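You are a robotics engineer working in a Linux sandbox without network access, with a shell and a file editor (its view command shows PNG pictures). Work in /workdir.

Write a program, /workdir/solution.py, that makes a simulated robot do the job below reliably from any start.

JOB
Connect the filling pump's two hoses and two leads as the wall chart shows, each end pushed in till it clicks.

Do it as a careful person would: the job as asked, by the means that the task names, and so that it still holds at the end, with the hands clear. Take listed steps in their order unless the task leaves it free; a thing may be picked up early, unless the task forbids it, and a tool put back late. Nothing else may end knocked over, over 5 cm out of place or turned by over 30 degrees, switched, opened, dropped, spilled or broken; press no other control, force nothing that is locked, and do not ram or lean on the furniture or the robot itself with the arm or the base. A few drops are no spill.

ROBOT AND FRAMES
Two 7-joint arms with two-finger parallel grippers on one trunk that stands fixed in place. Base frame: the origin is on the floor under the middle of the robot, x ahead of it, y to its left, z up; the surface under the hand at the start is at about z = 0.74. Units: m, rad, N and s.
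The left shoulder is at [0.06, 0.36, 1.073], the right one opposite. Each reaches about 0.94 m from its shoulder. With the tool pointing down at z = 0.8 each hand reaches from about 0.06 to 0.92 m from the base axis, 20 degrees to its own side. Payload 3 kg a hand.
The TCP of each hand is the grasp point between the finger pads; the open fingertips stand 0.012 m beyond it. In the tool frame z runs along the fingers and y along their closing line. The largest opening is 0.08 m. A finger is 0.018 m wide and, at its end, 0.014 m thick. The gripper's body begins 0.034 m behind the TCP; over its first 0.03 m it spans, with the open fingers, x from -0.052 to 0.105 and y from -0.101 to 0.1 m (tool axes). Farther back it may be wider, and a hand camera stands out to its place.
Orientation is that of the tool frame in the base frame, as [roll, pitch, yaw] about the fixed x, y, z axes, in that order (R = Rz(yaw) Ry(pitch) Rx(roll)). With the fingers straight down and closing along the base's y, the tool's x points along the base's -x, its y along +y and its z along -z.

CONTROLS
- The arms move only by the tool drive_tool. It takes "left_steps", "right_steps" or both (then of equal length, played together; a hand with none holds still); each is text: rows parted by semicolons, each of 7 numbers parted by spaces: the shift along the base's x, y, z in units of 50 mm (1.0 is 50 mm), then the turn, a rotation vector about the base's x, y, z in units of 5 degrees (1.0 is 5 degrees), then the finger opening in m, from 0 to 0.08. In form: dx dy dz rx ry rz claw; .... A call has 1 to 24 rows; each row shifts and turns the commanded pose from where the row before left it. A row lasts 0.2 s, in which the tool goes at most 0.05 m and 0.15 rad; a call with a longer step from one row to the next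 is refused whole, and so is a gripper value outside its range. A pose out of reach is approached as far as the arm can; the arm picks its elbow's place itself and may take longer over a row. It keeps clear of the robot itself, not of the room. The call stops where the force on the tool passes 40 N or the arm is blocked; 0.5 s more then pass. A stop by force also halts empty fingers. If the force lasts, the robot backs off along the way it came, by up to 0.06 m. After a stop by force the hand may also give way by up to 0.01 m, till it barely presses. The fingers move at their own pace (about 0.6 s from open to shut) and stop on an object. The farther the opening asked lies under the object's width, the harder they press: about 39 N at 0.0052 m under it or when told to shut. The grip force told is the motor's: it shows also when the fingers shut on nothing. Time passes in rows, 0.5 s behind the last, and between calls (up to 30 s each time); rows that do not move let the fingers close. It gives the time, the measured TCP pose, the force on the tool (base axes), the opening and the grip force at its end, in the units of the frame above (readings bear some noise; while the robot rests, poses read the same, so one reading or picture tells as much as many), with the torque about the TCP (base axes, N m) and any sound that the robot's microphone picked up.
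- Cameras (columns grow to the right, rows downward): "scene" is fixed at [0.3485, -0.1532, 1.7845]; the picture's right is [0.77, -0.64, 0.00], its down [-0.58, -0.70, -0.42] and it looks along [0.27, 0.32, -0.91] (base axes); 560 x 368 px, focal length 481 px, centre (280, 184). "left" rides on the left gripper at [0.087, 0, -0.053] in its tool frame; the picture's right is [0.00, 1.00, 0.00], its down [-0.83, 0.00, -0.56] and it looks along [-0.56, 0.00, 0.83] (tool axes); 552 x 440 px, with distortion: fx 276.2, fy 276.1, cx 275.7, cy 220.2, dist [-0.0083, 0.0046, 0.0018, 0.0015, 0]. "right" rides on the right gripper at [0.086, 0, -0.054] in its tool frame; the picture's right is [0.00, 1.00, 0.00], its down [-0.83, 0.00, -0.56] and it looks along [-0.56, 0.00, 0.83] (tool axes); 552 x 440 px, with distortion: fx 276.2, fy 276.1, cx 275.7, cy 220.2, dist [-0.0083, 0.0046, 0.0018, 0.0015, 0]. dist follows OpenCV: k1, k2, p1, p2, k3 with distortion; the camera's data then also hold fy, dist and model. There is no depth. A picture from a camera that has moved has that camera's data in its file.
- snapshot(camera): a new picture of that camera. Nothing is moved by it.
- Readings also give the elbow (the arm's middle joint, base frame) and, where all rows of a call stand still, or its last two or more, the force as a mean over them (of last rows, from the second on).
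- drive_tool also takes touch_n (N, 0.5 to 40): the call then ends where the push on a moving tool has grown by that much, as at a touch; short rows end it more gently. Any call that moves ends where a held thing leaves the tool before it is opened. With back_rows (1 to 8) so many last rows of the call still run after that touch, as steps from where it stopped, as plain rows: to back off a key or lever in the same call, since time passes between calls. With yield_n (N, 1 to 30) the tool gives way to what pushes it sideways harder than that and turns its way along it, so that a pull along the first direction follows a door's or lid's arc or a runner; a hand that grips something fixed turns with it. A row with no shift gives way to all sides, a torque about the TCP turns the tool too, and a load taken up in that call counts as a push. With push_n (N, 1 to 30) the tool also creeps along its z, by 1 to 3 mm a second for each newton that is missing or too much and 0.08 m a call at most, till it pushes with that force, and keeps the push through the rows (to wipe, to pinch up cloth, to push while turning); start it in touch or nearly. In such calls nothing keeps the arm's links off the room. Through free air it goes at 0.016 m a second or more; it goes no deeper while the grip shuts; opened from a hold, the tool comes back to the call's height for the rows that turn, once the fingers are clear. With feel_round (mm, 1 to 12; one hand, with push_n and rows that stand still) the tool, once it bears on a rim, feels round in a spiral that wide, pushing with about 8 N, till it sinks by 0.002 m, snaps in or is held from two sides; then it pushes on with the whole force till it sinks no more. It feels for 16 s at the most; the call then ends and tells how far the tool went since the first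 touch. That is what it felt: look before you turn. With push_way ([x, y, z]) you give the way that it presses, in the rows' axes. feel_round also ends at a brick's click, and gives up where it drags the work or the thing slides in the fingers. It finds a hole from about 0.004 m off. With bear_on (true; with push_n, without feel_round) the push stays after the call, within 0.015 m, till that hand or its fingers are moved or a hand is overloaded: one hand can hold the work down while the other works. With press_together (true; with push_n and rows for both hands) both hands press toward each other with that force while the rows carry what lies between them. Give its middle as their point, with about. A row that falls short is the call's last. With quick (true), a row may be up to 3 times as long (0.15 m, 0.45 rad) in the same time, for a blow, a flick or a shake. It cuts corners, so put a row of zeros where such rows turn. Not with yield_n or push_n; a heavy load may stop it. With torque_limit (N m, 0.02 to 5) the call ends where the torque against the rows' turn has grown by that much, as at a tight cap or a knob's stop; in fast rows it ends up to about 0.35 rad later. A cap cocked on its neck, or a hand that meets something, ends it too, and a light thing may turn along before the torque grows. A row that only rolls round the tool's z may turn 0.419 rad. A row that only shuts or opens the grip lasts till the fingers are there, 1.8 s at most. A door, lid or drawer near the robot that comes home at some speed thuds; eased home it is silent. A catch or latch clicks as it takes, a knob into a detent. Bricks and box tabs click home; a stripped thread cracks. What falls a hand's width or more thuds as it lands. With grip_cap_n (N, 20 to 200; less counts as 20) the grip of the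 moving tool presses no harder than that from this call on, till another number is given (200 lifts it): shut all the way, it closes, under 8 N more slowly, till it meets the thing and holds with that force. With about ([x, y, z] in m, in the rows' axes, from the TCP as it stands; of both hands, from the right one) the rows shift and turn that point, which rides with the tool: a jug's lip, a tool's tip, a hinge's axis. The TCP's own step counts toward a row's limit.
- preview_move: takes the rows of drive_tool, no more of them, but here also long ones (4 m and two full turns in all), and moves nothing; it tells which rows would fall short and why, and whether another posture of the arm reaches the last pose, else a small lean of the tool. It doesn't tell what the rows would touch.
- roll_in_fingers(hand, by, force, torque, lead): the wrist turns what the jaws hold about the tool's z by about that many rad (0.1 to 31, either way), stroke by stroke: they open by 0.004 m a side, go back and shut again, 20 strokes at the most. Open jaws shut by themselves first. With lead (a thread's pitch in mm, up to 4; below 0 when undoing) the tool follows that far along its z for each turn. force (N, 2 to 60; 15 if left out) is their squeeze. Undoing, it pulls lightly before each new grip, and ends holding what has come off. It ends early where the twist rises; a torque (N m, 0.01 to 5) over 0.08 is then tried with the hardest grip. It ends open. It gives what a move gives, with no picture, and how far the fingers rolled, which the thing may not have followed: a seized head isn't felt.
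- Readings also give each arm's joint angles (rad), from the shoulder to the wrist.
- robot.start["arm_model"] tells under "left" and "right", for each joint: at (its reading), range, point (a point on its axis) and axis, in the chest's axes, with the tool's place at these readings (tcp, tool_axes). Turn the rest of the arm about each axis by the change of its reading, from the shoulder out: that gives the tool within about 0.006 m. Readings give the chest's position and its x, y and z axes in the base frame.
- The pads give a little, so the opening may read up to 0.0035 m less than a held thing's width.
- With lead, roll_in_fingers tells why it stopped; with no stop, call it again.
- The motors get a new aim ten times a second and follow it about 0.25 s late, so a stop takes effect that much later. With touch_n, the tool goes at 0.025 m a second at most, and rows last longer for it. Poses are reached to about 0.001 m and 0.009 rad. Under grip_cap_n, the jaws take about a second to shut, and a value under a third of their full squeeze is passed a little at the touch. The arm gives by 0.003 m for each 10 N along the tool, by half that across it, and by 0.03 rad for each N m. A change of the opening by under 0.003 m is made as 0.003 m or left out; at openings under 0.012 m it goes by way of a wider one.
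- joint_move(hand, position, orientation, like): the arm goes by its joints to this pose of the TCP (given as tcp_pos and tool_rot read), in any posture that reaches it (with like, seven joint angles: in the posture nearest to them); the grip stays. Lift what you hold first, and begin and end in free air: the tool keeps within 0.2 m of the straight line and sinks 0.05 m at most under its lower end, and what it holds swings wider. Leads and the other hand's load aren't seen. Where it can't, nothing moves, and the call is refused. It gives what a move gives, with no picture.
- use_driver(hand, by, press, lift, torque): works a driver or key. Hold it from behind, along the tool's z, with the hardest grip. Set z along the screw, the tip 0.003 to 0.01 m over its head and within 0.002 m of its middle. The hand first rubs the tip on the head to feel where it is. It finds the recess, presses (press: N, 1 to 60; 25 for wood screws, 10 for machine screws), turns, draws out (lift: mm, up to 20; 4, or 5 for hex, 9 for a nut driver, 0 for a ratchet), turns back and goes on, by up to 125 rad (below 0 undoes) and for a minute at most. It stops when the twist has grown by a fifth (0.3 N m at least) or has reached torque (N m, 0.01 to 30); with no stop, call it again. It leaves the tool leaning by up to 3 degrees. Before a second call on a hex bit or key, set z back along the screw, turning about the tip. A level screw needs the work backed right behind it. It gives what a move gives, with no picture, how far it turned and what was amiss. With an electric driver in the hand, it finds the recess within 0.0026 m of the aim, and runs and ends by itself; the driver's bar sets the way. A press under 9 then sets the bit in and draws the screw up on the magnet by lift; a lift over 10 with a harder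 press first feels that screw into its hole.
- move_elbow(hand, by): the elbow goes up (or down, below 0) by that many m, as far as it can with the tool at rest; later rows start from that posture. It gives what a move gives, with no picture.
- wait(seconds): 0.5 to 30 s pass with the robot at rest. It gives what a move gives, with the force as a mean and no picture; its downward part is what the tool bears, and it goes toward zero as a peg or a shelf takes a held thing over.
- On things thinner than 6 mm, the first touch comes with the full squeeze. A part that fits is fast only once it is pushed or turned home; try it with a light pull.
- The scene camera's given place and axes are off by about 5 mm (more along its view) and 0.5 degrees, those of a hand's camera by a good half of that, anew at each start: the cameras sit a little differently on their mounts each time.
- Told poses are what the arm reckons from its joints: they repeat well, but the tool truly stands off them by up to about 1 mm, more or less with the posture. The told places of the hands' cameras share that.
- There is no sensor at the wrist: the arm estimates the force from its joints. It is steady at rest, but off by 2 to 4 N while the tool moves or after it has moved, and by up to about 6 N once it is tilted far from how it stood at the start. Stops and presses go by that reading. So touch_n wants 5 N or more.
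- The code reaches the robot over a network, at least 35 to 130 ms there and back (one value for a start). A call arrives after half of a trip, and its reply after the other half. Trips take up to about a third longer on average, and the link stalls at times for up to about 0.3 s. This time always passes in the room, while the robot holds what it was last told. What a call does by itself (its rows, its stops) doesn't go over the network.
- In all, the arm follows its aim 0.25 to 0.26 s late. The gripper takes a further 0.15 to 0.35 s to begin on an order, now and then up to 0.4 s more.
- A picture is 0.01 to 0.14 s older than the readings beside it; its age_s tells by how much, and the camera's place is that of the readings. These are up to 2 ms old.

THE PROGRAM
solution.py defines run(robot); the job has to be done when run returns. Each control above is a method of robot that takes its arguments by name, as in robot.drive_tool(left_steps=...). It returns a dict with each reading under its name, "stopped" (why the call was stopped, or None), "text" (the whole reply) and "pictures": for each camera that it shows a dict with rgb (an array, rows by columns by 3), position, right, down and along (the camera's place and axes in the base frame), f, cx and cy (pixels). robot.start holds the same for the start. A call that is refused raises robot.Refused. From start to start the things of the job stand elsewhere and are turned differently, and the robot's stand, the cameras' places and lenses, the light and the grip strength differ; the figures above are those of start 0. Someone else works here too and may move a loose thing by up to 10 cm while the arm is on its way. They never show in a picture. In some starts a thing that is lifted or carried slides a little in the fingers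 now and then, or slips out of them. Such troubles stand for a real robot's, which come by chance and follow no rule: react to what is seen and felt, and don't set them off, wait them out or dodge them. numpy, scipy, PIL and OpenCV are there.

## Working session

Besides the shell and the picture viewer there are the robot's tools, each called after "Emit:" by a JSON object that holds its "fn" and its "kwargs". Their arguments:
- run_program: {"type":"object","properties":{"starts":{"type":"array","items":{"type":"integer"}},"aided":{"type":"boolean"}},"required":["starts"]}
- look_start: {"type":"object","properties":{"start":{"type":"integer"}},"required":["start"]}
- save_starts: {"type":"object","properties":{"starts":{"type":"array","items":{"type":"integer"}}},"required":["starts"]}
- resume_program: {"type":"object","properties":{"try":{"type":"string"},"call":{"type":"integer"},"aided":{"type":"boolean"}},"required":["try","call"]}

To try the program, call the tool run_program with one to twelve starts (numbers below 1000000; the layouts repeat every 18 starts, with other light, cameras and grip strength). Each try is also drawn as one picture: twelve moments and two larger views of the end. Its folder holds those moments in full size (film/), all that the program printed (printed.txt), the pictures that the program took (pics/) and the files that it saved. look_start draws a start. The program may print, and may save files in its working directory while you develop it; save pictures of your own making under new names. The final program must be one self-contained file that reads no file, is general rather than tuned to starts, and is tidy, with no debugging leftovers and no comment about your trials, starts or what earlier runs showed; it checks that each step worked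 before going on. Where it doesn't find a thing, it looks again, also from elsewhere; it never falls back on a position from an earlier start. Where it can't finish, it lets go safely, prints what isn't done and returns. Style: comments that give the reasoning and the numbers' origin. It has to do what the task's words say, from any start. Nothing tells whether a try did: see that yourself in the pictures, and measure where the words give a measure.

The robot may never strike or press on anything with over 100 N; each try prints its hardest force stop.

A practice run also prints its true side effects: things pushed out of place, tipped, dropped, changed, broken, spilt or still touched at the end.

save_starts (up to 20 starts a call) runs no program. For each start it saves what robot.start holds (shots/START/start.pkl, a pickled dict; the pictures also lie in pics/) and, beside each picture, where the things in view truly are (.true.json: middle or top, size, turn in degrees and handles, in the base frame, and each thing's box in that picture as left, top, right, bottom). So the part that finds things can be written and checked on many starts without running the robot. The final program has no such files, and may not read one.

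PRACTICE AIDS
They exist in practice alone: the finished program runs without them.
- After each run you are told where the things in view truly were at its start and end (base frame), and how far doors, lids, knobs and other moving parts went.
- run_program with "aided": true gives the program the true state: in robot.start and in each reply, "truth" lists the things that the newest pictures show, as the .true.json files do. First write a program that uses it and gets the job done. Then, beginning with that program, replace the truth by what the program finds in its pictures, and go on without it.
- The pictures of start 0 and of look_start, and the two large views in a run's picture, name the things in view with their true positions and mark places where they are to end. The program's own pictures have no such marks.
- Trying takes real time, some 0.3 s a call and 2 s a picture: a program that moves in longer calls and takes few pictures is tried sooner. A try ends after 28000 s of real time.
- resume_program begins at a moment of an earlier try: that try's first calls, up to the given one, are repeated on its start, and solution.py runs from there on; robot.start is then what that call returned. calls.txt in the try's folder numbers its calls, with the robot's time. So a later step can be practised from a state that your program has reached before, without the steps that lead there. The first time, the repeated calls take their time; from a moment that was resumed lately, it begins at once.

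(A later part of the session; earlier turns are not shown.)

```bash
cd /workdir; sed -n 1,520p sol.py
```

```text
"""Connect the filling pump's two hoses and two leads as the wall chart shows.

The devices slide at 4 to 7 N while a plug needs 15 to 20 N, so each device is first slid square
against the rail behind it. Then, end by end, the bench is surveyed with the hand cameras, a plug
is taken from behind, sighted on its socket and pushed in till it clicks. A plug that lies too near
the devices, or on another cord, is first moved to a free spot. Last, devices that stood far from
the rail are drawn forward again by their plugs, which also proves those plugs fast.

Units: m, rad, N; all places are in the base frame, with the devices' faces looking along -x.
"""
from dataclasses import dataclass, field, replace
from itertools import islice, product

import cv2
import numpy as np
from scipy import ndimage, sparse
from scipy.optimize import least_squares
from scipy.sparse.csgraph import dijkstra
from scipy.spatial.transform import Rotation

X, Y, Z = np.eye(3)
CIRCLE = np.array([[0, np.cos(a), np.sin(a)] for a in np.arange(12) * np.pi / 6])      # round the x axis

# ---------------------------------------------------------------- the things of the job

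BENCH_Z = 0.740
BENCH_DEPTH = 0.32              # from its front edge to the faces of devices that stand at the rail
BENCH_HALF_WIDTH = 0.41
SOCKET_Z = BENCH_Z + 0.050      # all eight sockets are at this height
PORT_PITCH = 0.058              # between the pump's sockets
BODY = 0.030                    # length of every plug's eight-sided body
TURN_ROOM = 0.125               # from the faces: the hand (0.117 to the camera's end) can swing round here


@dataclass(eq=False)
class Device:
    name: str
    face_colour: str
    tall: bool                  # the pump and the can reach above the palm's edge, the others don't
    ports: tuple                # from the robot's left to its right
    sockets: list = field(default_factory=list)
    stood_at: float = None      # x of its face before the robot slid it

    @property
    def middle(self):
        return np.mean([socket.place for socket in self.sockets], 0)


@dataclass(eq=False)
class Socket:
    name: str
    device: Device
    place: np.ndarray = None
    cord: "Cord" = None
    taken: bool = False


@dataclass(eq=False)
class Cord:
    name: str
    colour: str
    ends: tuple                 # the sockets that it joins, the pump's last
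    side: int                   # 1 if it serves a device to the pump's left, -1 if to its right
    radius: float               # of the plug's body, across its flats
    pin: float
    length: float               # between the two bodies
    level: float                # its colour's strength in `likeness`, as measured on a plug
    sockets: list = field(default_factory=list)
    lifts: int = 0
    misses: int = 0
    spots: list = field(default_factory=list)       # where its plugs have been laid so far

    @property
    def is_hose(self):
        return "hose" in self.name

    @property
    def open_sockets(self):
        return [socket for socket in self.sockets if not socket.taken]

    @property
    def anchor(self):
        """The socket that it already hangs from, if any."""
        return next((socket for socket in self.sockets if socket.taken), None)


def wall_chart():
    """The devices from left to right, and the cords with the sockets that the chart gives them."""
    devices = [Device("can", "grey", True, ("OUTLET",)),
               Device("12 V unit", "black", False, ("DC",)),
               Device("pump", "grey", True, ("POWER", "IN", "OUT", "SWITCH")),
               Device("start box", "yellow", False, ("SIGNAL",)),
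               Device("nozzle", "teal", False, ("INLET",))]
    cords = [Cord("black lead", "black", ("12 V unit DC", "pump POWER"), 1, 0.0060, 0.010, 0.34, 0.92),
             Cord("yellow lead", "yellow", ("start box SIGNAL", "pump SWITCH"), -1, 0.0060, 0.014, 0.34, 0.8),
             Cord("blue hose", "blue", ("can OUTLET", "pump IN"), 1, 0.0079, 0.016, 0.52, 1.0),
             Cord("red hose", "red", ("nozzle INLET", "pump OUT"), -1, 0.0079, 0.016, 0.52, 0.9)]
    for device in devices:
        device.sockets = [Socket(f"{device.name} {port}", device) for port in device.ports]
    by_name = {socket.name: socket for device in devices for socket in device.sockets}
    for cord in cords:
        cord.sockets = [by_name[name] for name in cord.ends]
        for socket in cord.sockets:
            socket.cord = cord
    return devices, cords


class GiveUp(Exception):
    """The job can't be taken further."""


# ---------------------------------------------------------------- geometry of the hand

# A plug is held with the fingers leaning 30 degrees toward its pin. Leaning less, the box on the
# gripper's front would meet the device before the plug is home; leaning more, the camera, which
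# trails over the cord, would meet the bench before the fingertips do.
TILT = np.radians(30)
GRIP_BACK = 0.027               # of the TCP behind the body's front; that box reaches 0.0225 ahead

# The parts of a hand as boxes (lowest corner, highest corner) in the tool frame.
HAND_PARTS = np.array([[[-0.009, -0.050, -0.034], [0.009, 0.050, 0.000]],      # fingers
                       [[-0.018, -0.101, -0.105], [0.018, 0.101, -0.034]],     # palm
                       [[-0.052, -0.017, -0.078], [-0.018, 0.017, -0.045]],    # box on its front
                       [[0.018, -0.013, -0.080], [0.106, 0.013, -0.049]],      # camera
                       [[-0.050, -0.050, -0.210], [0.050, 0.050, -0.105]]])    # wrist
HAND_CORNERS = np.array([corner for part in HAND_PARTS for corner in product(*part.T)])


def heading(yaw):
    return np.stack([np.cos(yaw), np.sin(yaw), np.zeros_like(yaw)], -1)


def wrap(angle):
    return (angle + np.pi) % (2 * np.pi) - np.pi


def attitude(yaw, tilt):
    """The tool's axes with the fingers leaning by `tilt` toward `yaw` and the camera behind them."""
    return Rotation.from_euler("ZY", [yaw, -tilt]).as_matrix() @ np.diag([-1.0, 1.0, -1.0])


def turn_between(first, second):
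    return Rotation.from_matrix(second @ first.T).as_rotvec()


def tip_depth(tilt):
    """How far the lowest edge of a fingertip (0.012 beyond the TCP, 0.018 wide) is below the TCP."""
    return 0.012 * np.cos(tilt) + 0.009 * np.sin(tilt)


def distance_to_hand(points, position, rotation):
    local = ((points - position) @ rotation)[:, None]
    outside = np.maximum(np.maximum(HAND_PARTS[:, 0] - local, local - HAND_PARTS[:, 1]), 0)
    return np.linalg.norm(outside, axis=-1).min(initial=np.inf)


class Arm:
    """One arm's joint model. It foretells whether a run of poses keeps clear of the joints' ends."""

    def __init__(self, start, name):
        model = start["arm_model"][name]
        chest, axes = np.array(start["chest position"]), np.array(start["chest axes"])
        self.rest = np.array(model["at"])
        self.low, self.high = np.array(model["range"]).T
        self.points = chest + np.array(model["point"]) @ axes
        self.axes = np.array(model["axis"]) @ axes
        self.axes /= np.linalg.norm(self.axes, axis=1, keepdims=True)
        self.tcp = chest + np.array(model["tcp"]) @ axes
        self.tool = (np.array(model["tool_axes"]) @ axes).T

    def forward(self, joints):
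        """The TCP's position and rotation, and the Jacobian."""
        turns = Rotation.from_rotvec(self.axes * (joints - self.rest)[:, None]).as_matrix()
        rotation, shift, points, axes = np.eye(3), np.zeros(3), [], []
        for point, axis, turn in zip(self.points, self.axes, turns):
            points.append(rotation @ point + shift)
            axes.append(rotation @ axis)
            rotation = rotation @ turn
            shift = points[-1] - rotation @ point
        position = rotation @ self.tcp + shift
        jacobian = np.hstack([np.cross(axes, position - np.array(points)), axes]).T
        return position, rotation @ self.tool, jacobian

    def solve(self, pose, joints, rounds=15):
        """Joints for the pose by least joint motion, which is how the arm itself follows rows; or None."""
        for _ in range(rounds):
            position, rotation, jacobian = self.forward(joints)
            error = np.append(pose[0] - position, turn_between(rotation, pose[1]))
            if np.linalg.norm(error) < 5e-4:
                return joints
            step = jacobian.T @ np.linalg.solve(jacobian @ jacobian.T + 1e-4 * np.eye(6), error)
            joints = joints + step * min(1, 0.3 / np.abs(step).max())
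        return None

    def room(self, joints):
        """The least angle left to any joint's end."""
        return np.minimum(joints - self.low, self.high - joints).min()

    def follow(self, joints, poses):
        """(least room, last joints) on straight ways through the poses; (-1, None) if they are out of reach."""
        least, here = self.room(joints), self.forward(joints)[:2]
        for there in poses:
            shift, turn = there[0] - here[0], turn_between(here[1], there[1])
            count = int(max(np.linalg.norm(shift) / 0.04, np.linalg.norm(turn) / 0.12)) + 1
            for part in np.arange(1, count + 1) / count:
                moved = self.solve((here[0] + part * shift, Rotation.from_rotvec(part * turn).as_matrix() @ here[1]), joints)
                if moved is None or self.room(moved) < 0:
                    return -1, None
                # Where a short step swings a joint far, the real arm may well go round the other way.
                least = min(least, self.room(moved), 0.55 - np.abs(moved - joints).max())
                joints = moved
            here = there
        return least, joints

    def postures(self, pose):
        """The joints for one pose, with the elbow swung round in steps to either side."""
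        seeds = (np.array([0.3, 0.5, 0, 2.1, 0, 0.9, roll]) for roll in (0, -1.5, 1.5))
        first = next((joints for joints in (self.solve(pose, seed, 50) for seed in seeds) if joints is not None), None)
        found = [] if first is None else [first]
        for way in (1, -1) if found else ():
            joints, swing = first, way * np.linalg.svd(self.forward(first)[2])[2][-1]
            for _ in range(10):
                joints = self.solve(pose, joints + 0.4 * swing)
                if joints is None:
                    break
                found.append(joints)
                free = np.linalg.svd(self.forward(joints)[2])[2][-1]       # the motion that leaves the tool at rest
                swing = free * np.sign(free @ swing)
        middle = (self.low + self.high) / 2
        return [middle + wrap(joints - middle) for joints in found]

    def posture(self, poses):
        """(room, joints) of the posture at the first pose from which the others are best reached."""
        # The arm is most cramped where the hand is lowest, so the elbow's place is chosen there.
        lowest = int(np.argmin([pose[0][2] for pose in poses]))
        best = 0, None
        for joints in sorted(self.postures(poses[lowest]), key=lambda joints: abs(joints[2])):
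            if self.room(joints) > best[0]:
                room = self.follow(joints, poses[lowest + 1:])[0]
                before, first = self.follow(joints, poses[:lowest][::-1]) if room > best[0] else (-1, None)
                best = max(best, (min(room, before), first), key=lambda choice: choice[0])
            if best[0] > 0.25:
                break
        return best


# ---------------------------------------------------------------- moving

class Hand:
    """One hand: its latest readings, its moves and its camera."""

    def __init__(self, robot, name):
        self.robot, self.name = robot, name
        self.side = 1 if name == "left" else -1
        self.arm = Arm(robot.start, name)
        self.opening = 0.08
        self.lens_offset = np.zeros(3)
        self.read(robot.start)

    def read(self, reply):
        self.position = np.array(reply[self.name + "_tcp_pos"])
        self.rotation = Rotation.from_euler("xyz", reply[self.name + "_tool_rot"]).as_matrix()
        self.joints = np.array(reply[self.name + "_joint angles"])
        self.gap = reply[self.name + "_finger_gap"]
        self.stopped = bool(reply.get("stopped"))

    def shift(self, shift, turn=np.zeros(3), step=0.045, **options):
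        """Go straight by `shift`, `step` a row. Returns whether a click was heard."""
        return drive({self: (shift, turn)}, step, **options)

    def move(self, position, rotation=None, **options):
        turn = np.zeros(3) if rotation is None else turn_between(self.rotation, rotation)
        return self.shift(position - self.position, turn, **options)

    def is_at(self, position, tolerance=0.005):
        return np.linalg.norm(self.position - position) < tolerance

    def settle(self, position, rotation):
        """Poses are reached to about 1 mm; a second and third go takes most of that away."""
        for _ in range(3):
            self.move(position, rotation, step=0.01)
            if np.abs(self.position - position)[1:].max() < 0.0004:
                break

    def jump(self, pose, joints):
        """Go to a pose in free air: by the joints, to arrive in the given posture, or failing that straight."""
        if joints is not None:
            try:
                turn = Rotation.from_matrix(pose[1]).as_euler("xyz")
                return self.read(self.robot.joint_move(hand=self.name, position=pose[0].tolist(),
                                                       orientation=turn.tolist(), like=joints.tolist()))
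            except self.robot.Refused:
                pass
        self.move(*pose)

    def enter(self, poses):
        """Go to the first pose, high over the bench, in a posture that suits the others."""
        room = self.arm.follow(self.joints, poses)[0]
        better, joints = self.arm.posture(poses) if room < 0.2 else (room, None)
        self.jump(poses[0], joints if better > room else None)

    def rock(self, force):
        """Push along x while rocking 4 mm up and down and 2 mm aside. Returns whether a click was heard."""
        ways = 0.001 * np.repeat([Z, -Z, Z, Y, -Y, Y], [4, 8, 4, 2, 4, 2], 0)
        rows = ";".join(row_text(way, np.zeros(3), self.opening) for way in ways)
        reply = self.robot.drive_tool(**{self.name + "_steps": rows}, push_n=force, push_way=X.tolist())
        self.read(reply)
        return heard_click(reply)

    def reaches(self, poses):
        """Whether the robot itself foresees no trouble on straight ways through the poses."""
        ways = zip([(self.position, self.rotation)] + poses, poses)
        rows = ";".join(row_text(there[0] - here[0], turn_between(here[1], there[1]), self.opening) for here, there in ways)
        reply = self.robot.preview_move(**{self.name + "_steps": rows})
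        self.on_preview(reply)
        return True

    def on_preview(self, reply): pass

    def set_fingers(self, opening):
        self.opening = opening
        self.shift(np.zeros(3), rest=3)

    def look(self):
        return View(self.robot.snapshot(camera=self.name)["pictures"][self.name], self.lens_offset)


def heard_click(reply):
    return any(line.startswith("heard") and ("snap" in line or "click" in line) for line in reply["text"].splitlines())


def row_text(shift, turn, opening):
    return " ".join(f"{value:.5f}" for value in (*shift / 0.05, *np.degrees(turn) / 5, opening))


def drive(ways, step=0.045, rest=0, smooth=False, **options):
    """Take each hand straight by its (shift, turn), all together. Returns whether a click was heard."""
    count = int(max(max(np.linalg.norm(shift) / step, np.linalg.norm(turn) / 0.13) for shift, turn in ways.values())) + 1
    shares = np.ones(count)
    if smooth:      # a hanging cord swings in about 1.3 s; it stays still if the speed rises and falls more slowly
        count = max(int(1.6 * count) + 1, 20 if next(iter(ways)).position[2] > HIGH else 0)
        shares = np.sin((np.arange(count) + 0.5) * np.pi / count)
    shares = np.append(shares / shares.sum(), np.zeros(rest))
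    clicked = False
    for first in range(0, len(shares), 24):
        rows = {hand.name + "_steps": ";".join(row_text(share * shift, share * turn, hand.opening)
                                               for share in shares[first:first + 24])
                for hand, (shift, turn) in ways.items()}
        reply = next(iter(ways)).robot.drive_tool(**rows, **options)
        clicked |= heard_click(reply)
        for hand in ways:
            hand.read(reply)
        if reply["stopped"]:
            break
    return clicked


# ---------------------------------------------------------------- seeing

class View:
    """A hand camera's picture, with the camera's place corrected by `offset` (in its own axes)."""

    def __init__(self, picture, offset):
        self.rgb = picture["rgb"].astype(np.float32)
        self.axes = np.array([picture["right"], picture["down"], picture["along"]], float)
        self.origin = np.array(picture["position"], float) + offset @ self.axes
        self.focal = np.array([picture["f"], picture.get("fy", picture["f"])])
        self.centre = np.array([picture["cx"], picture["cy"]])
        self.dist = np.array(picture.get("dist", np.zeros(5)), float)
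        # In the logarithm, a contrast is the same in bright and in dim light.
        self.log_grey = np.log(cv2.GaussianBlur(self.rgb.mean(2), (0, 0), 0.7) + 4)

    def project(self, points):
        """Pixel (column, row) of each point; points behind the camera fall outside the picture."""
        local = (np.asarray(points) - self.origin) @ self.axes.T
        x, y = np.moveaxis(local[..., :2] / np.maximum(local[..., 2:], 1e-3), -1, 0).clip(-2, 2)
        k1, k2, p1, p2, k3 = self.dist
        r = x * x + y * y
        s = 1 + r * (k1 + r * (k2 + r * k3))
        bent = [x * s + 2 * p1 * x * y + p2 * (r + 2 * x * x), y * s + p1 * (r + 2 * y * y) + 2 * p2 * x * y]
        return np.stack(bent, -1) * self.focal + self.centre

    def sample(self, image, points):
        """The image's values at a two-dimensional array of points in the room."""
        uv = self.project(points).astype(np.float32)
        return cv2.remap(image, uv[..., 0], uv[..., 1], cv2.INTER_LINEAR, borderMode=cv2.BORDER_REPLICATE)

    def pixel_size(self, point):
        return (point - self.origin) @ self.axes[2] / self.focal[0]

    def shows(self, points):
        """Whether the points are in the part of the picture that the hand's own fingers leave free."""
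        u, v = np.moveaxis(self.project(points), -1, 0)
        return (u > 3) & (u < self.rgb.shape[1] - 4) & (v > 3) & (v < PAD_ROW - 16)


def lattice(xs, ys, zs):
    """A two-dimensional array of points; one of the three coordinates is a single number."""
    return np.squeeze(np.stack(np.meshgrid(xs, ys, zs, indexing="ij"), -1))


# A camera that sits exactly as told shows the outer tip corners of the wide-open pads in this row
# and this far apart (px), at this depth (m).
PAD_ROW, PAD_SPAN, PAD_DEPTH = 301.5, 281.0, 0.098


def pad_corner(grey, outward):
    """Pixel of the outer corner at the tip of one black finger pad."""
    steps = np.arange(5.0, 23.0)
    # Points on the tip edge and on the slanting outer edge, each with the way out of the pad.
    edges = [(np.outer(steps, [-outward, 0]), np.array([0, -1.0])),
             (np.outer(steps + 5, [0.53 * outward, 1]), np.array([outward, 0.0]))]

    def brightness(corner, edge, out):
        uv = corner[..., None, :] + edge[0] + np.asarray(out)[..., None, None] * edge[1]
        return ndimage.map_coordinates(grey, [uv[..., 1], uv[..., 0]], order=1).mean(-1)

    span = np.arange(-24.0, 25.0)
    corners = np.stack(np.meshgrid(grey.shape[1] / 2 + outward * PAD_SPAN / 2 + span, PAD_ROW + span), -1)
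    rise = np.prod([np.log(brightness(corners, e, 2) / brightness(corners, e, -2)).clip(0) for e in edges], 0)
    corner = corners[np.unravel_index(rise.argmax(), rise.shape)]
    across = np.arange(-4, 4.1, 0.25)
    for edge in edges * 2:
        profile = brightness(corner, edge, across)
        half = (profile[:4].mean() + profile[-4:].mean()) / 2
        corner = corner + edge[1] * np.interp(half, np.maximum.accumulate(profile), across)
    return corner


def lens_offset(views):
    """How far a camera sits off its told place (some 3 mm), from where it sees its own finger pads."""
    # In the lightest of several pictures only the pads stay dark, whatever lay behind them.
    grey = np.max([cv2.GaussianBlur(v.rgb.mean(2), (0, 0), 0.6) / np.median(v.rgb) for v in views], 0) + 0.02
    one, other = pad_corner(grey, -1), pad_corner(grey, 1)
    view = views[0]
    seen = np.append(((one + other) / 2 - view.centre) / view.focal, 1) * PAD_SPAN / (other[0] - one[0])
    told = np.array([0, (PAD_ROW - view.centre[1]) / view.focal[1], 1])
    return PAD_DEPTH * (told - seen)


# A circle on a socket's nut: outside the widest hole (9 mm), inside the nut's flats (16 mm).
NUT_RING = 0.0062 * CIRCLE


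def hole_score(view, points):
    """How much darker each point is than nearly all of the nut that would ring a socket there."""
    ring = np.sort([view.sample(view.log_grey, points + r) for r in NUT_RING], 0)
    return ring[1] - view.sample(view.log_grey, points)


def face_colour(views, place):
    view = min(views, key=lambda v: abs(v.origin[1] - place[1]))
    beside = place + lattice(0, [-0.023, -0.019, -0.015, 0.015, 0.019, 0.023], [-0.004, 0, 0.004])
    bench = np.median(view.rgb[:100], (0, 1))
    r, g, b = np.median(view.sample(view.rgb, beside), (0, 1)) / bench
    if b < 0.55 * g:
        return "yellow"
    if r < 0.6 * g:
        return "teal"
    return "black" if g < 0.45 else "grey"


def find_holes(views):
    """(place, face colour) of all that looks like a socket, the likeliest first.

    Letters and screws can pass for one in a single picture, but they are at other heights, so
    pictures taken from different places don't agree on where they cut the sockets' plane."""
    xs, ys = np.arange(0.52, 0.92, 0.0015), np.arange(-0.45, 0.75, 0.0015)
    grid = lattice(xs, ys, SOCKET_Z)
    total, seen = np.zeros((2,) + grid.shape[:2])
    for view in views:
        near = np.abs(ys - view.origin[1]) < 0.2
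        score = hole_score(view, grid[:, near])
        score = 0.3 * score + 0.7 * ndimage.maximum_filter(score, (5, 3))     # views may disagree by 2 mm
        shown = view.shows(grid[:, near])
        total[:, near] += shown * score.clip(0, 0.8)
        seen[:, near] += shown
    score = ndimage.gaussian_filter(total / np.maximum(seen, 2), 0.8)
    peaks = np.argwhere((score == ndimage.maximum_filter(score, 15)) & (score > 0.25))
    return [(grid[i, j], face_colour(views, grid[i, j])) for i, j in sorted(peaks, key=lambda p: -score[tuple(p)])]


def sight_hole(view, expected):
    """The middle of the hole within 6 mm of `expected`, from close by; None if there is none."""
    span = np.arange(-0.012, 0.012, 0.00025)
    grid = expected + lattice(0, span, span)
    off = np.linalg.norm(grid - expected, axis=-1)
    score = np.where(off < 0.006, ndimage.gaussian_filter(hole_score(view, grid), 3), 0)
    if score.max() < 0.3:
        return None
    middle = grid[np.unravel_index(score.argmax(), score.shape)]
    grey = np.exp(view.sample(view.log_grey, grid))
    for _ in range(3):
        off = np.linalg.norm(grid - middle, axis=-1)
        dark, light = np.median(grey[off < 0.001]), np.percentile(grey[(off > 0.0055) & (off < 0.007)], 25)
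        weight = np.clip((light - grey) / (light - dark) * 2.5 - 1, 0, 1) * (off < 0.0058)
        patches = ndimage.label(weight > 0)[0]      # the black finger pads may show close beside it
        weight *= patches == patches.flat[off.argmin()]
        middle = np.tensordot(weight, grid, 2) / weight.sum()
    return middle


def likeness(rgb, cord, light):
    """0 to 1: how like the cord white-balanced pixels are, with 0.5 at its edge.

    `light` is the bench's brightness at the spot, so that shadows count for nothing."""
    r, g, b = np.moveaxis(rgb, -1, 0)
    excess = {"red": r - np.maximum(g, b), "blue": b - r, "yellow": np.minimum(r, g) - b,
              "black": light - rgb.max(-1)}[cord.colour]
    return np.clip((excess / light / cord.level - 0.25) / 0.4, 0, 1).astype(np.float32)


@dataclass(eq=False)
class Plug:
    """A plug that lies flat on the bench."""
    cord: Cord
    centre: np.ndarray          # of its body
    yaw: float                  # the way its pin points
    fit: float = 1.0            # the share of its outline that the worst picture bears out
```

```bash
cd /workdir; sed -n 520,900p sol.py
```

```text
    def outside(self, view, pixels):
        """How far (m) the pixels lie outside the outline of the body and the strain relief behind it."""
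        axes = Rotation.from_euler("Z", self.yaw).as_matrix()
        body = 1.04 * self.cord.radius      # midway between the flats and the corners
        front = BODY / 2 + 0.0005           # in a picture the colour bleeds a little beyond the edge
        distances = []
        for part in (((front, body), (-BODY / 2, body)), ((-BODY / 2, 0.0043), (-BODY / 2 - 0.007, 0.003))):
            rims = np.vstack([along * X + radius * CIRCLE for along, radius in part])
            hull = view.project(self.centre + rims @ axes.T)
            hull = hull[cv2.convexHull(hull.astype(np.float32), returnPoints=False)[:, 0]]
            normals = (np.roll(hull, -1, 0) - hull)[:, ::-1] * [1, -1]
            normals /= np.linalg.norm(normals, axis=1, keepdims=True)
            distances.append((pixels @ normals.T - (hull * normals).sum(1)).max(1))
        return np.min(distances, 0) * view.pixel_size(self.centre)

    def evidence(self, view, cords):
        """The pixels round the plug, how like its colour they are, and how far they can be trusted."""
        span = np.arange(-0.032, 0.032, 0.0008)
        points = self.centre + lattice(span, span, 0) @ view.axes
        pixels = view.project(points).reshape(-1, 2)
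        ground = self.centre + lattice(*[np.arange(-0.035, 0.036, 0.005)] * 2, -self.cord.radius)
        bench = np.percentile(view.sample(view.rgb, ground), 60, (0, 1))
        near = (self.outside(view, pixels) < 0.006) & view.shows(points).ravel()
        pixels, rgb = pixels[near], view.sample(view.rgb, points).reshape(-1, 3)[near] / bench
        # Where another cord shows, it may lie over the plug. Black can't be told from shade so simply.
        hidden = np.max([likeness(rgb, cord, 1) for cord in cords if cord is not self.cord and cord.colour != "black"], 0)
        # Shade and the cord blur the plug's rear; its front edge is clean, so that counts most.
        front = view.project(self.centre + BODY / 2 * heading(self.yaw))
        weight = np.where(np.linalg.norm(pixels - front, axis=1) * view.pixel_size(self.centre) < 0.012, 1, 0.4)
        return pixels, likeness(rgb, self.cord, 1), weight * (1 - hidden)

    def refined(self, views, cords):
        """The pose whose outline best matches the cord's colour in the views."""
        seen = [(view, *self.evidence(view, cords)) for view in views
                if view.shows(self.centre + lattice([-0.015, 0.015], [-0.015, 0.015], 0)).all()]
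        if not seen:
            return Plug(self.cord, self.centre, self.yaw, fit=0)

        def posed(values):
            x, y, swing = values / 1000     # in mm, as the solver likes its unknowns near 1
            return Plug(self.cord, self.centre + [x, y, 0], self.yaw + 2 * swing / BODY)

        def outlines(values):
            for view, pixels, like, trust in seen:
                blur = max(0.0016, 2 * view.pixel_size(self.centre))
                yield np.clip(0.5 - posed(values).outside(view, pixels) / blur, 0, 1), like, trust

        def misfit(values):
            return np.concatenate([(outline - like) * trust for outline, like, trust in outlines(values)])

        values = least_squares(misfit, np.zeros(3), xtol=0.01, ftol=1e-3, max_nfev=25).x
        plug = posed(values)
        plug.fit = min(np.minimum(outline, like) @ trust / (np.maximum(outline, like) @ trust + 1e-6)
                       for outline, like, trust in outlines(values))
        return plug


class Bench:
    """The cords as seen from above, each colour on its own map."""
    CELL = 0.001

    def __init__(self, views, cords, face_x, middle_y):
        self.views, self.face_x, self.middle_y = views, face_x, middle_y
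        xs = np.arange(face_x - BENCH_DEPTH + 0.004, face_x - 0.002, self.CELL)
        ys = middle_y + np.arange(-BENCH_HALF_WIDTH - 0.04, BENCH_HALF_WIDTH + 0.04, self.CELL)
        self.corner = np.array([xs[0], ys[0]])
        grid = lattice(xs, ys, BENCH_Z + 0.005)
        nearest = np.full(grid.shape[:2], np.inf)
        self.rgb = np.ones(grid.shape, np.float32)
        for view in views:
            shown = view.shows(grid)
            flat = view.sample(cv2.GaussianBlur(view.rgb, (0, 0), 0.6), grid)
            distance = np.where(shown, np.linalg.norm(grid - view.origin, axis=-1), np.inf)
            better = distance < nearest
            self.rgb[better] = flat[better] / np.median(flat[shown][::7], 0)
            nearest = np.minimum(nearest, distance)
        # A closing wider than any plug leaves the bare bench with its shadows.
        light = cv2.morphologyEx(cv2.blur(self.rgb.min(2), (3, 3)), cv2.MORPH_CLOSE, np.ones((31, 31), np.uint8))
        light = np.maximum(cv2.blur(light, (7, 7)), 0.4)
        self.maps = {cord: likeness(self.rgb, cord, light) for cord in cords}

    def read(self, image, points):
        index = (np.asarray(points)[..., :2] - self.corner) / self.CELL
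        return ndimage.map_coordinates(image, np.moveaxis(index, -1, 0), order=1)

    def others(self, cord):
        return np.max([image for other, image in self.maps.items() if other is not cord], 0)

    def find_plugs(self, cord):
        """The cord's loose plugs: bodies wider than the cord, with it behind and none of it ahead."""
        image = self.maps[cord]
        thickness = cv2.distanceTransform((image > 0.5).astype(np.uint8), cv2.DIST_L2, 3) * self.CELL
        fitting = (thickness > 0.62 * cord.radius) & (ndimage.maximum_filter(thickness, 31) < 2 * cord.radius)
        places = self.corner + 2 * self.CELL * np.argwhere(fitting[::2, ::2])
        places = places[np.abs(places[:, 1] - self.middle_y) < BENCH_HALF_WIDTH - 0.008]
        yaws = np.radians(np.arange(0, 360, 10))

        def zone(along, asides):
            """The map's mean over a patch, for each place and each yaw."""
            a, b = (values.reshape(-1, 1, 1, 1) for values in np.meshgrid(np.linspace(*along, 6), asides))
            return self.read(image, places[:, None] + (a * heading(yaws) + b * heading(yaws + np.pi / 2))[..., :2]).mean(0)

        body, rim = (-0.013, 0.013), cord.radius - np.array([0.001, 0.002])
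        scores = (np.minimum(zone(body, rim), zone(body, -rim))
                  - 0.8 * zone(body, np.outer([-1, 1], cord.radius + np.array([0.004, 0.007])))
                  - 0.6 * zone((0.018, 0.030), (-0.003, 0, 0.003)) + 0.3 * zone((-0.030, -0.018), (-0.001, 0.001)))
        plugs = []
        while len(plugs) < len(cord.open_sockets) and scores.max(initial=0) > 0.5:
            best, way = np.unravel_index(scores.argmax(), scores.shape)
            plug = Plug(cord, np.append(places[best], BENCH_Z + cord.radius), yaws[way]).refined(self.views, self.maps)
            if plug.fit > 0.5:      # true plugs reach 0.6 to 0.9, a plain stretch of hose 0.4
                plugs.append(plug)
            away = places - places[best]
            scores[(np.abs(away @ heading(yaws[way])[:2]) < 0.03) & (np.abs(away @ heading(yaws[way] + np.pi / 2)[:2]) < 0.01)] = 0
        return plugs

    def trace(self, plug, step=0.008):
        """(distance from the body's middle, place, way toward the plug) along the cord behind a plug."""
        image = cv2.GaussianBlur(self.maps[plug.cord], (0, 0), 1.5)
        place, yaw, trail = plug.centre - BODY / 2 * heading(plug.yaw), plug.yaw, []
        for distance in np.arange(BODY / 2 + step, 0.25, step):
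            turns = np.radians(np.arange(-40, 41, 4))
            ahead = place - heading(yaw + turns)[:, None] * np.arange(0.004, 0.021, 0.004)[:, None]
            score = self.read(image, ahead).mean(1) - 0.1 * np.abs(turns)
            if score.max() < 0.15:
                break
            yaw += turns[score.argmax()]
            place = place - step * heading(yaw)
            if self.read(image, place[None])[0] > 0.35:
                trail.append((distance, place, yaw))
        return trail

    def covered(self, image, place, yaw, along, aside):
        """The fullest spot of a map under two strips, one to each side of the line through `place`."""
        a, b = np.meshgrid(np.linspace(*along, 9), np.outer([-1, 1], np.linspace(*aside, 8)))
        return self.read(image, place + a[..., None] * heading(yaw) + b[..., None] * heading(yaw + np.pi / 2)).max()

    def route(self, cord, start, end):
        """The map's cells along a cord: the cheapest way that keeps to its colour, or else to other cords that hide it."""
        cost = np.where(self.maps[cord] > 0.5, 1, np.where(self.others(cord) > 0.5, 4, 30)) + 3 * (1 - self.maps[cord])
        cost[:, [0, -1]] = 1e5
        width = cost.shape[1]
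        steps = {1: 1, width - 1: 2 ** 0.5, width: 1, width + 1: 2 ** 0.5}
        graph = sparse.diags([length * (cost.flat[step:] + cost.flat[:-step]) for step, length in steps.items()], list(steps))
        first, last = (np.ravel_multi_index(((place[:2] - self.corner) / self.CELL).astype(int), cost.shape, mode="clip")
                       for place in (start, end))
        before = dijkstra(graph, directed=False, indices=last, return_predecessors=True)[1]
        cells = [first]
        while cells[-1] != last:
            cells.append(before[cells[-1]])
        return np.transpose(np.unravel_index(cells, cost.shape))

    def crossings(self, ends):
        """For each cord with two known ends, from the first on: (distance, other cord, whether that is on top)."""
        routes = {cord: self.route(cord, *places) for cord, places in ends.items()}
        found = {cord: [] for cord in routes}
        for cord, cells in routes.items():
            gaps, count = ndimage.label(self.maps[cord][tuple(cells.T)] < 0.5)
            for gap, other in product(range(1, count + 1), self.maps):
                hidden = np.flatnonzero((gaps == gap) & (self.maps[other][tuple(cells.T)] > 0.5))
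                if len(hidden) >= 2:
                    found[cord].append((hidden.mean() * self.CELL, other, True))
                    if other in routes:
                        nearest = np.linalg.norm(routes[other] - cells[hidden].mean(0), axis=1).argmin()
                        found[other].append((nearest * self.CELL, cord, False))
        return {cord: sorted(crossings, key=lambda crossing: crossing[0]) for cord, crossings in found.items()}

    def crowding(self, cord, spots, yaws):
        """By how much other cords come nearer than the fingers need to plugs that would lie at the spots."""
        clear = cv2.distanceTransform((self.others(cord) < 0.5).astype(np.uint8), cv2.DIST_L2, 3) * self.CELL
        gaps = [self.read(clear, spots + along * heading(yaws)) for along in np.linspace(-0.045, 0.03, 6)]
        return np.mean(np.maximum(0.042 - np.array(gaps), 0) ** 2, 0) ** 0.5

    def free_lanes(self, cord):
        """Places for the outer plug of a cord that is to be laid straight along the bench, the best first."""
        outward = cord.side * Y
        spots = lattice(self.face_x - np.arange(0.14, 0.261, 0.01), self.middle_y + cord.side * np.arange(0.2, 0.351, 0.015),
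                        BENCH_Z + cord.radius).reshape(-1, 3)
        inner = spots - (cord.length + BODY) * outward
        # Putting the outer plug in will draw the inner one along.
        drawn = np.linalg.norm(spots - cord.sockets[0].place, axis=1) - (spots - cord.sockets[0].place) @ outward
        cost = 15 * sum(weight * self.crowding(cord, places, np.pi / 2 * way * cord.side) for weight, places, way
                        in ((1, spots, 1), (0.4, inner, -1), (0.8, inner + np.outer(drawn - 0.04, outward), -1)))
        cost += 0.3 * np.abs(self.face_x - 0.19 - spots[:, 0]) + 0.3 * drawn
        return spots[cost.argsort()]

    def free_spots(self, cord, near):
        """(place, yaw) at which to lay a cord's next plug, the best first and none tried before."""
        spots = lattice(self.face_x - np.arange(TURN_ROOM, 0.25, 0.005),
                        self.middle_y + cord.side * np.arange(-0.06, 0.36, 0.005), BENCH_Z + cord.radius).reshape(-1, 3)
        cost = np.linalg.norm(spots - near, axis=1) + 0.3 * np.linalg.norm(spots - cord.open_sockets[0].place, axis=1)
        cost += 3 * np.maximum(self.face_x - 0.19 - spots[:, 0], 0)     # a cord's bow is not to reach the front edge
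        if cord.anchor:     # the cord must still reach, with some to spare for its bends
            cost += 20 * np.maximum(np.linalg.norm(spots - cord.anchor.place, axis=1) - cord.length + 0.05, 0)
        for tried in cord.spots:
            cost += 0.2 * (np.linalg.norm(spots - tried, axis=1) < 0.03)
        # The pin is to point away from the rest of the cord, and a little toward the devices.
        yaws = np.radians([-75, -45] if cord.anchor else [70, 40]) * cord.side
        costs = np.array([cost + 15 * self.crowding(cord, spots, yaw) + 0.01 * index for index, yaw in enumerate(yaws)])
        while costs.min() < np.inf:
            way, best = np.unravel_index(costs.argmin(), costs.shape)
            yield spots[best], yaws[way]
            costs[way, np.linalg.norm(spots - spots[best], axis=1) < 0.02] = np.inf


# ---------------------------------------------------------------- the job

HIGH = 1.01                     # fingertips clear of the tallest thing, the nozzle's pipe (0.966)
CARRY = BENCH_Z + 0.075         # a carried plug clears the cords that hang from the sockets
SEATED = np.array([-GRIP_BACK, 0, 0.009])       # from a socket to the TCP that holds its seated plug
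TIPS = (-0.010, 0.012)          # the stretch along a grip over which its fingertips are lower than a hose


@dataclass(eq=False)
class Grip:
    place: np.ndarray           # of the TCP when the fingertips are on the bench
    yaw: float
    tilt: float
    opening: float
    behind: float = 0.0         # along the cord from the body's middle
    along: float = 0.0          # the way the cord runs there, toward the plug
    skew: float = 0.0           # of the hand against the cord
    raised: float = 0.0         # how far the fingertips stay above the bench
    cost: float = 0.0

    @property
    def rotation(self):
        return attitude(self.yaw, self.tilt)


def true_grip(plug, skew=0.0):
    place = np.append((plug.centre - (GRIP_BACK - BODY / 2) * heading(plug.yaw))[:2], BENCH_Z + tip_depth(TILT))
    return Grip(place, wrap(plug.yaw + skew), TILT, 2 * plug.cord.radius + 0.009 + 0.03 * abs(skew))


def risk_of_lift(crossings, start):
    """How likely a cord that is lifted at `start` along it is to take others with it: about 1 for a hook.

    From the hand on, it comes off the cords under it and slides out from those on it. But where it
    passes under a cord and then over it again, it is wound round that cord, and its plug will catch."""
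    risk = 0
    for part in ([c for c in crossings if c[0] > start], [c for c in crossings[::-1] if c[0] <= start]):
        for index, (distance, other, on_top) in enumerate(part):
            if on_top:
                risk += 0.03 + max([1 if lower is other else 0.15 * (abs(farther - distance) < 0.06)
                                    for farther, lower, also_on_top in part[index + 1:] if not also_on_top], default=0)
    return risk


class Job:
    def __init__(self, robot):
        self.robot = robot
        self.hands = [Hand(robot, "left"), Hand(robot, "right")]
        self.devices, self.cords = wall_chart()
        self.sockets = [socket for device in self.devices for socket in device.sockets]
        self.face_x = self.middle_y = self.bench = None
        self.failed_grips = []

    def work(self):
        self.calibrate()
        self.line_up()
        for _ in range(45):
            self.survey()
            if all(socket.taken for socket in self.sockets):
                break
            self.next_step()
        self.put_back()

    # ------------------------------------------------------------ looking

    def sweep(self, x, z, tilt, left_ys, apart):
        """Pictures from both hands, which go along the bench side by side with open fingers."""
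        views = {hand: [] for hand in self.hands}
        rotation = attitude(0, tilt)
        for y in left_ys:
            ways = {}
            for hand, hand_y in zip(self.hands, (y, y - apart)):
                hand.opening = 0.08
                ways[hand] = np.array([x, hand_y, z]) - hand.position, turn_between(hand.rotation, rotation)
            drive(ways)
            for hand in self.hands:
                views[hand].append(hand.look())
        return views

    def sweep_faces(self, x=0.58, z=0.96):
        # From here the smallest hole (4 mm) is about four pixels wide, and each is in three pictures.
        return self.sweep(x, z, np.radians(25), (0.56, 0.44, 0.32, 0.20), 0.44)

    def calibrate(self):
        self.face_views = []
        for hand, views in self.sweep_faces().items():
            hand.lens_offset = lens_offset(views)
            for view in views:
                view.origin += hand.lens_offset @ view.axes
            self.face_views += views

    def find_sockets(self):
        """Update the place of every open socket; the devices are told by their faces and their order."""
        for x, z in ((0.58, 0.96), (0.62, 0.97), (0.53, 0.95)):
            views = self.face_views or sum(self.sweep_faces(x, z).values(), [])
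            self.face_views = None
            places = self.name_holes(find_holes(views))
            if places is not None:
                for socket, place in places.items():
                    socket.place = place
                return
        raise GiveUp("not every socket could be found")

    def name_holes(self, holes):
        can, unit, pump, box, nozzle = self.devices
        places = {}
        for device in (unit, box, nozzle, can, pump):
            wanted = [socket for socket in device.sockets if not socket.taken]
            found = [place for place, colour in holes if colour == device.face_colour]
            if device.face_colour == "grey":
                left, right = (places.get(d.sockets[0], d.sockets[0].place)[1] for d in (unit, box))
                low, high = (left + 0.06, left + 0.3) if device is can else (right + 0.05, left - 0.05)
                found = [place for place in found if low < place[1] < high]
            found = sorted(found[:len(wanted)], key=lambda place: -place[1])
            if len(found) < len(wanted):
                return None
            pitches = np.diff([device.sockets.index(socket) for socket in wanted]) * PORT_PITCH
            if any(abs(np.linalg.norm(a - b) - pitch) > 0.006 for a, b, pitch in zip(found, found[1:], pitches)):
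                return None
            places.update(zip(wanted, found))
        return places

    def survey(self):
        views = self.sweep(self.face_x - BENCH_DEPTH + 0.08, BENCH_Z + 0.29, np.radians(6),
                           self.middle_y + np.array([0.11, 0.31]), 0.42)
        self.bench = Bench(sum(views.values(), []), self.cords, self.face_x, self.middle_y)

    # ------------------------------------------------------------ the hands' places

    def hand_for(self, y):
        return self.hands[0] if y > 0.05 else self.hands[1]

    def above(self, place, rotation):
        """A pose in free air from which the hand can go straight down toward `place`."""
        limit = (self.face_x or place[0] + 0.05) - 0.16
        return np.array([min(place[0], limit), place[1], HIGH]), rotation

    def rise(self, hand):
        """Back up to free air, and out of any cramped posture."""
        hand.move(*self.above(hand.position, hand.rotation))
        pose = hand.position.copy(), attitude(0, 0)
        hand.jump(pose, hand.arm.posture([pose])[1])

    def make_way(self, worker):
        for hand in self.hands:
            pose = np.array([0.36, 0.52 * hand.side, 1.06]), attitude(0, 0)
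            if hand is not worker and not hand.is_at(pose[0], 0.02):
                hand.move(*pose)

    # ------------------------------------------------------------ the devices

    def line_up(self):
        """Slide all devices square against the rail, and learn where their faces then are."""
        self.find_sockets()
        front = {device: device.middle[0] for device in self.devices}
        for device in self.devices:
            device.stood_at = front[device]
        loose = list(self.devices)
        for force in (14, 18, 22):      # the first is twice what any device slides at
            while loose:
                # The palm is wider than a device, so none may be pushed far behind its neighbours.
                device = min(loose, key=front.get)
                index = self.devices.index(device)
                beside = [d for d in self.devices[max(index - 1, 0):index + 2] if d is not device and d in loose]
                limit = min([front[d] + (0.016 if d.tall else 0.032) for d in beside] + [front[device] + 0.13])
                before = front[device]
                front[device], stopped = self.push(device, before, limit, force)
                if stopped or not before + 0.003 < front[device] < device.stood_at + 0.12:
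                    loose.remove(device)
            # One that stopped short of the others has caught on something: it gets another push.
            self.face_x = float(np.median(list(front.values())))
            loose = [device for device in self.devices if front[device] < self.face_x - 0.003]
            self.find_sockets()
            if not loose:
                break
```

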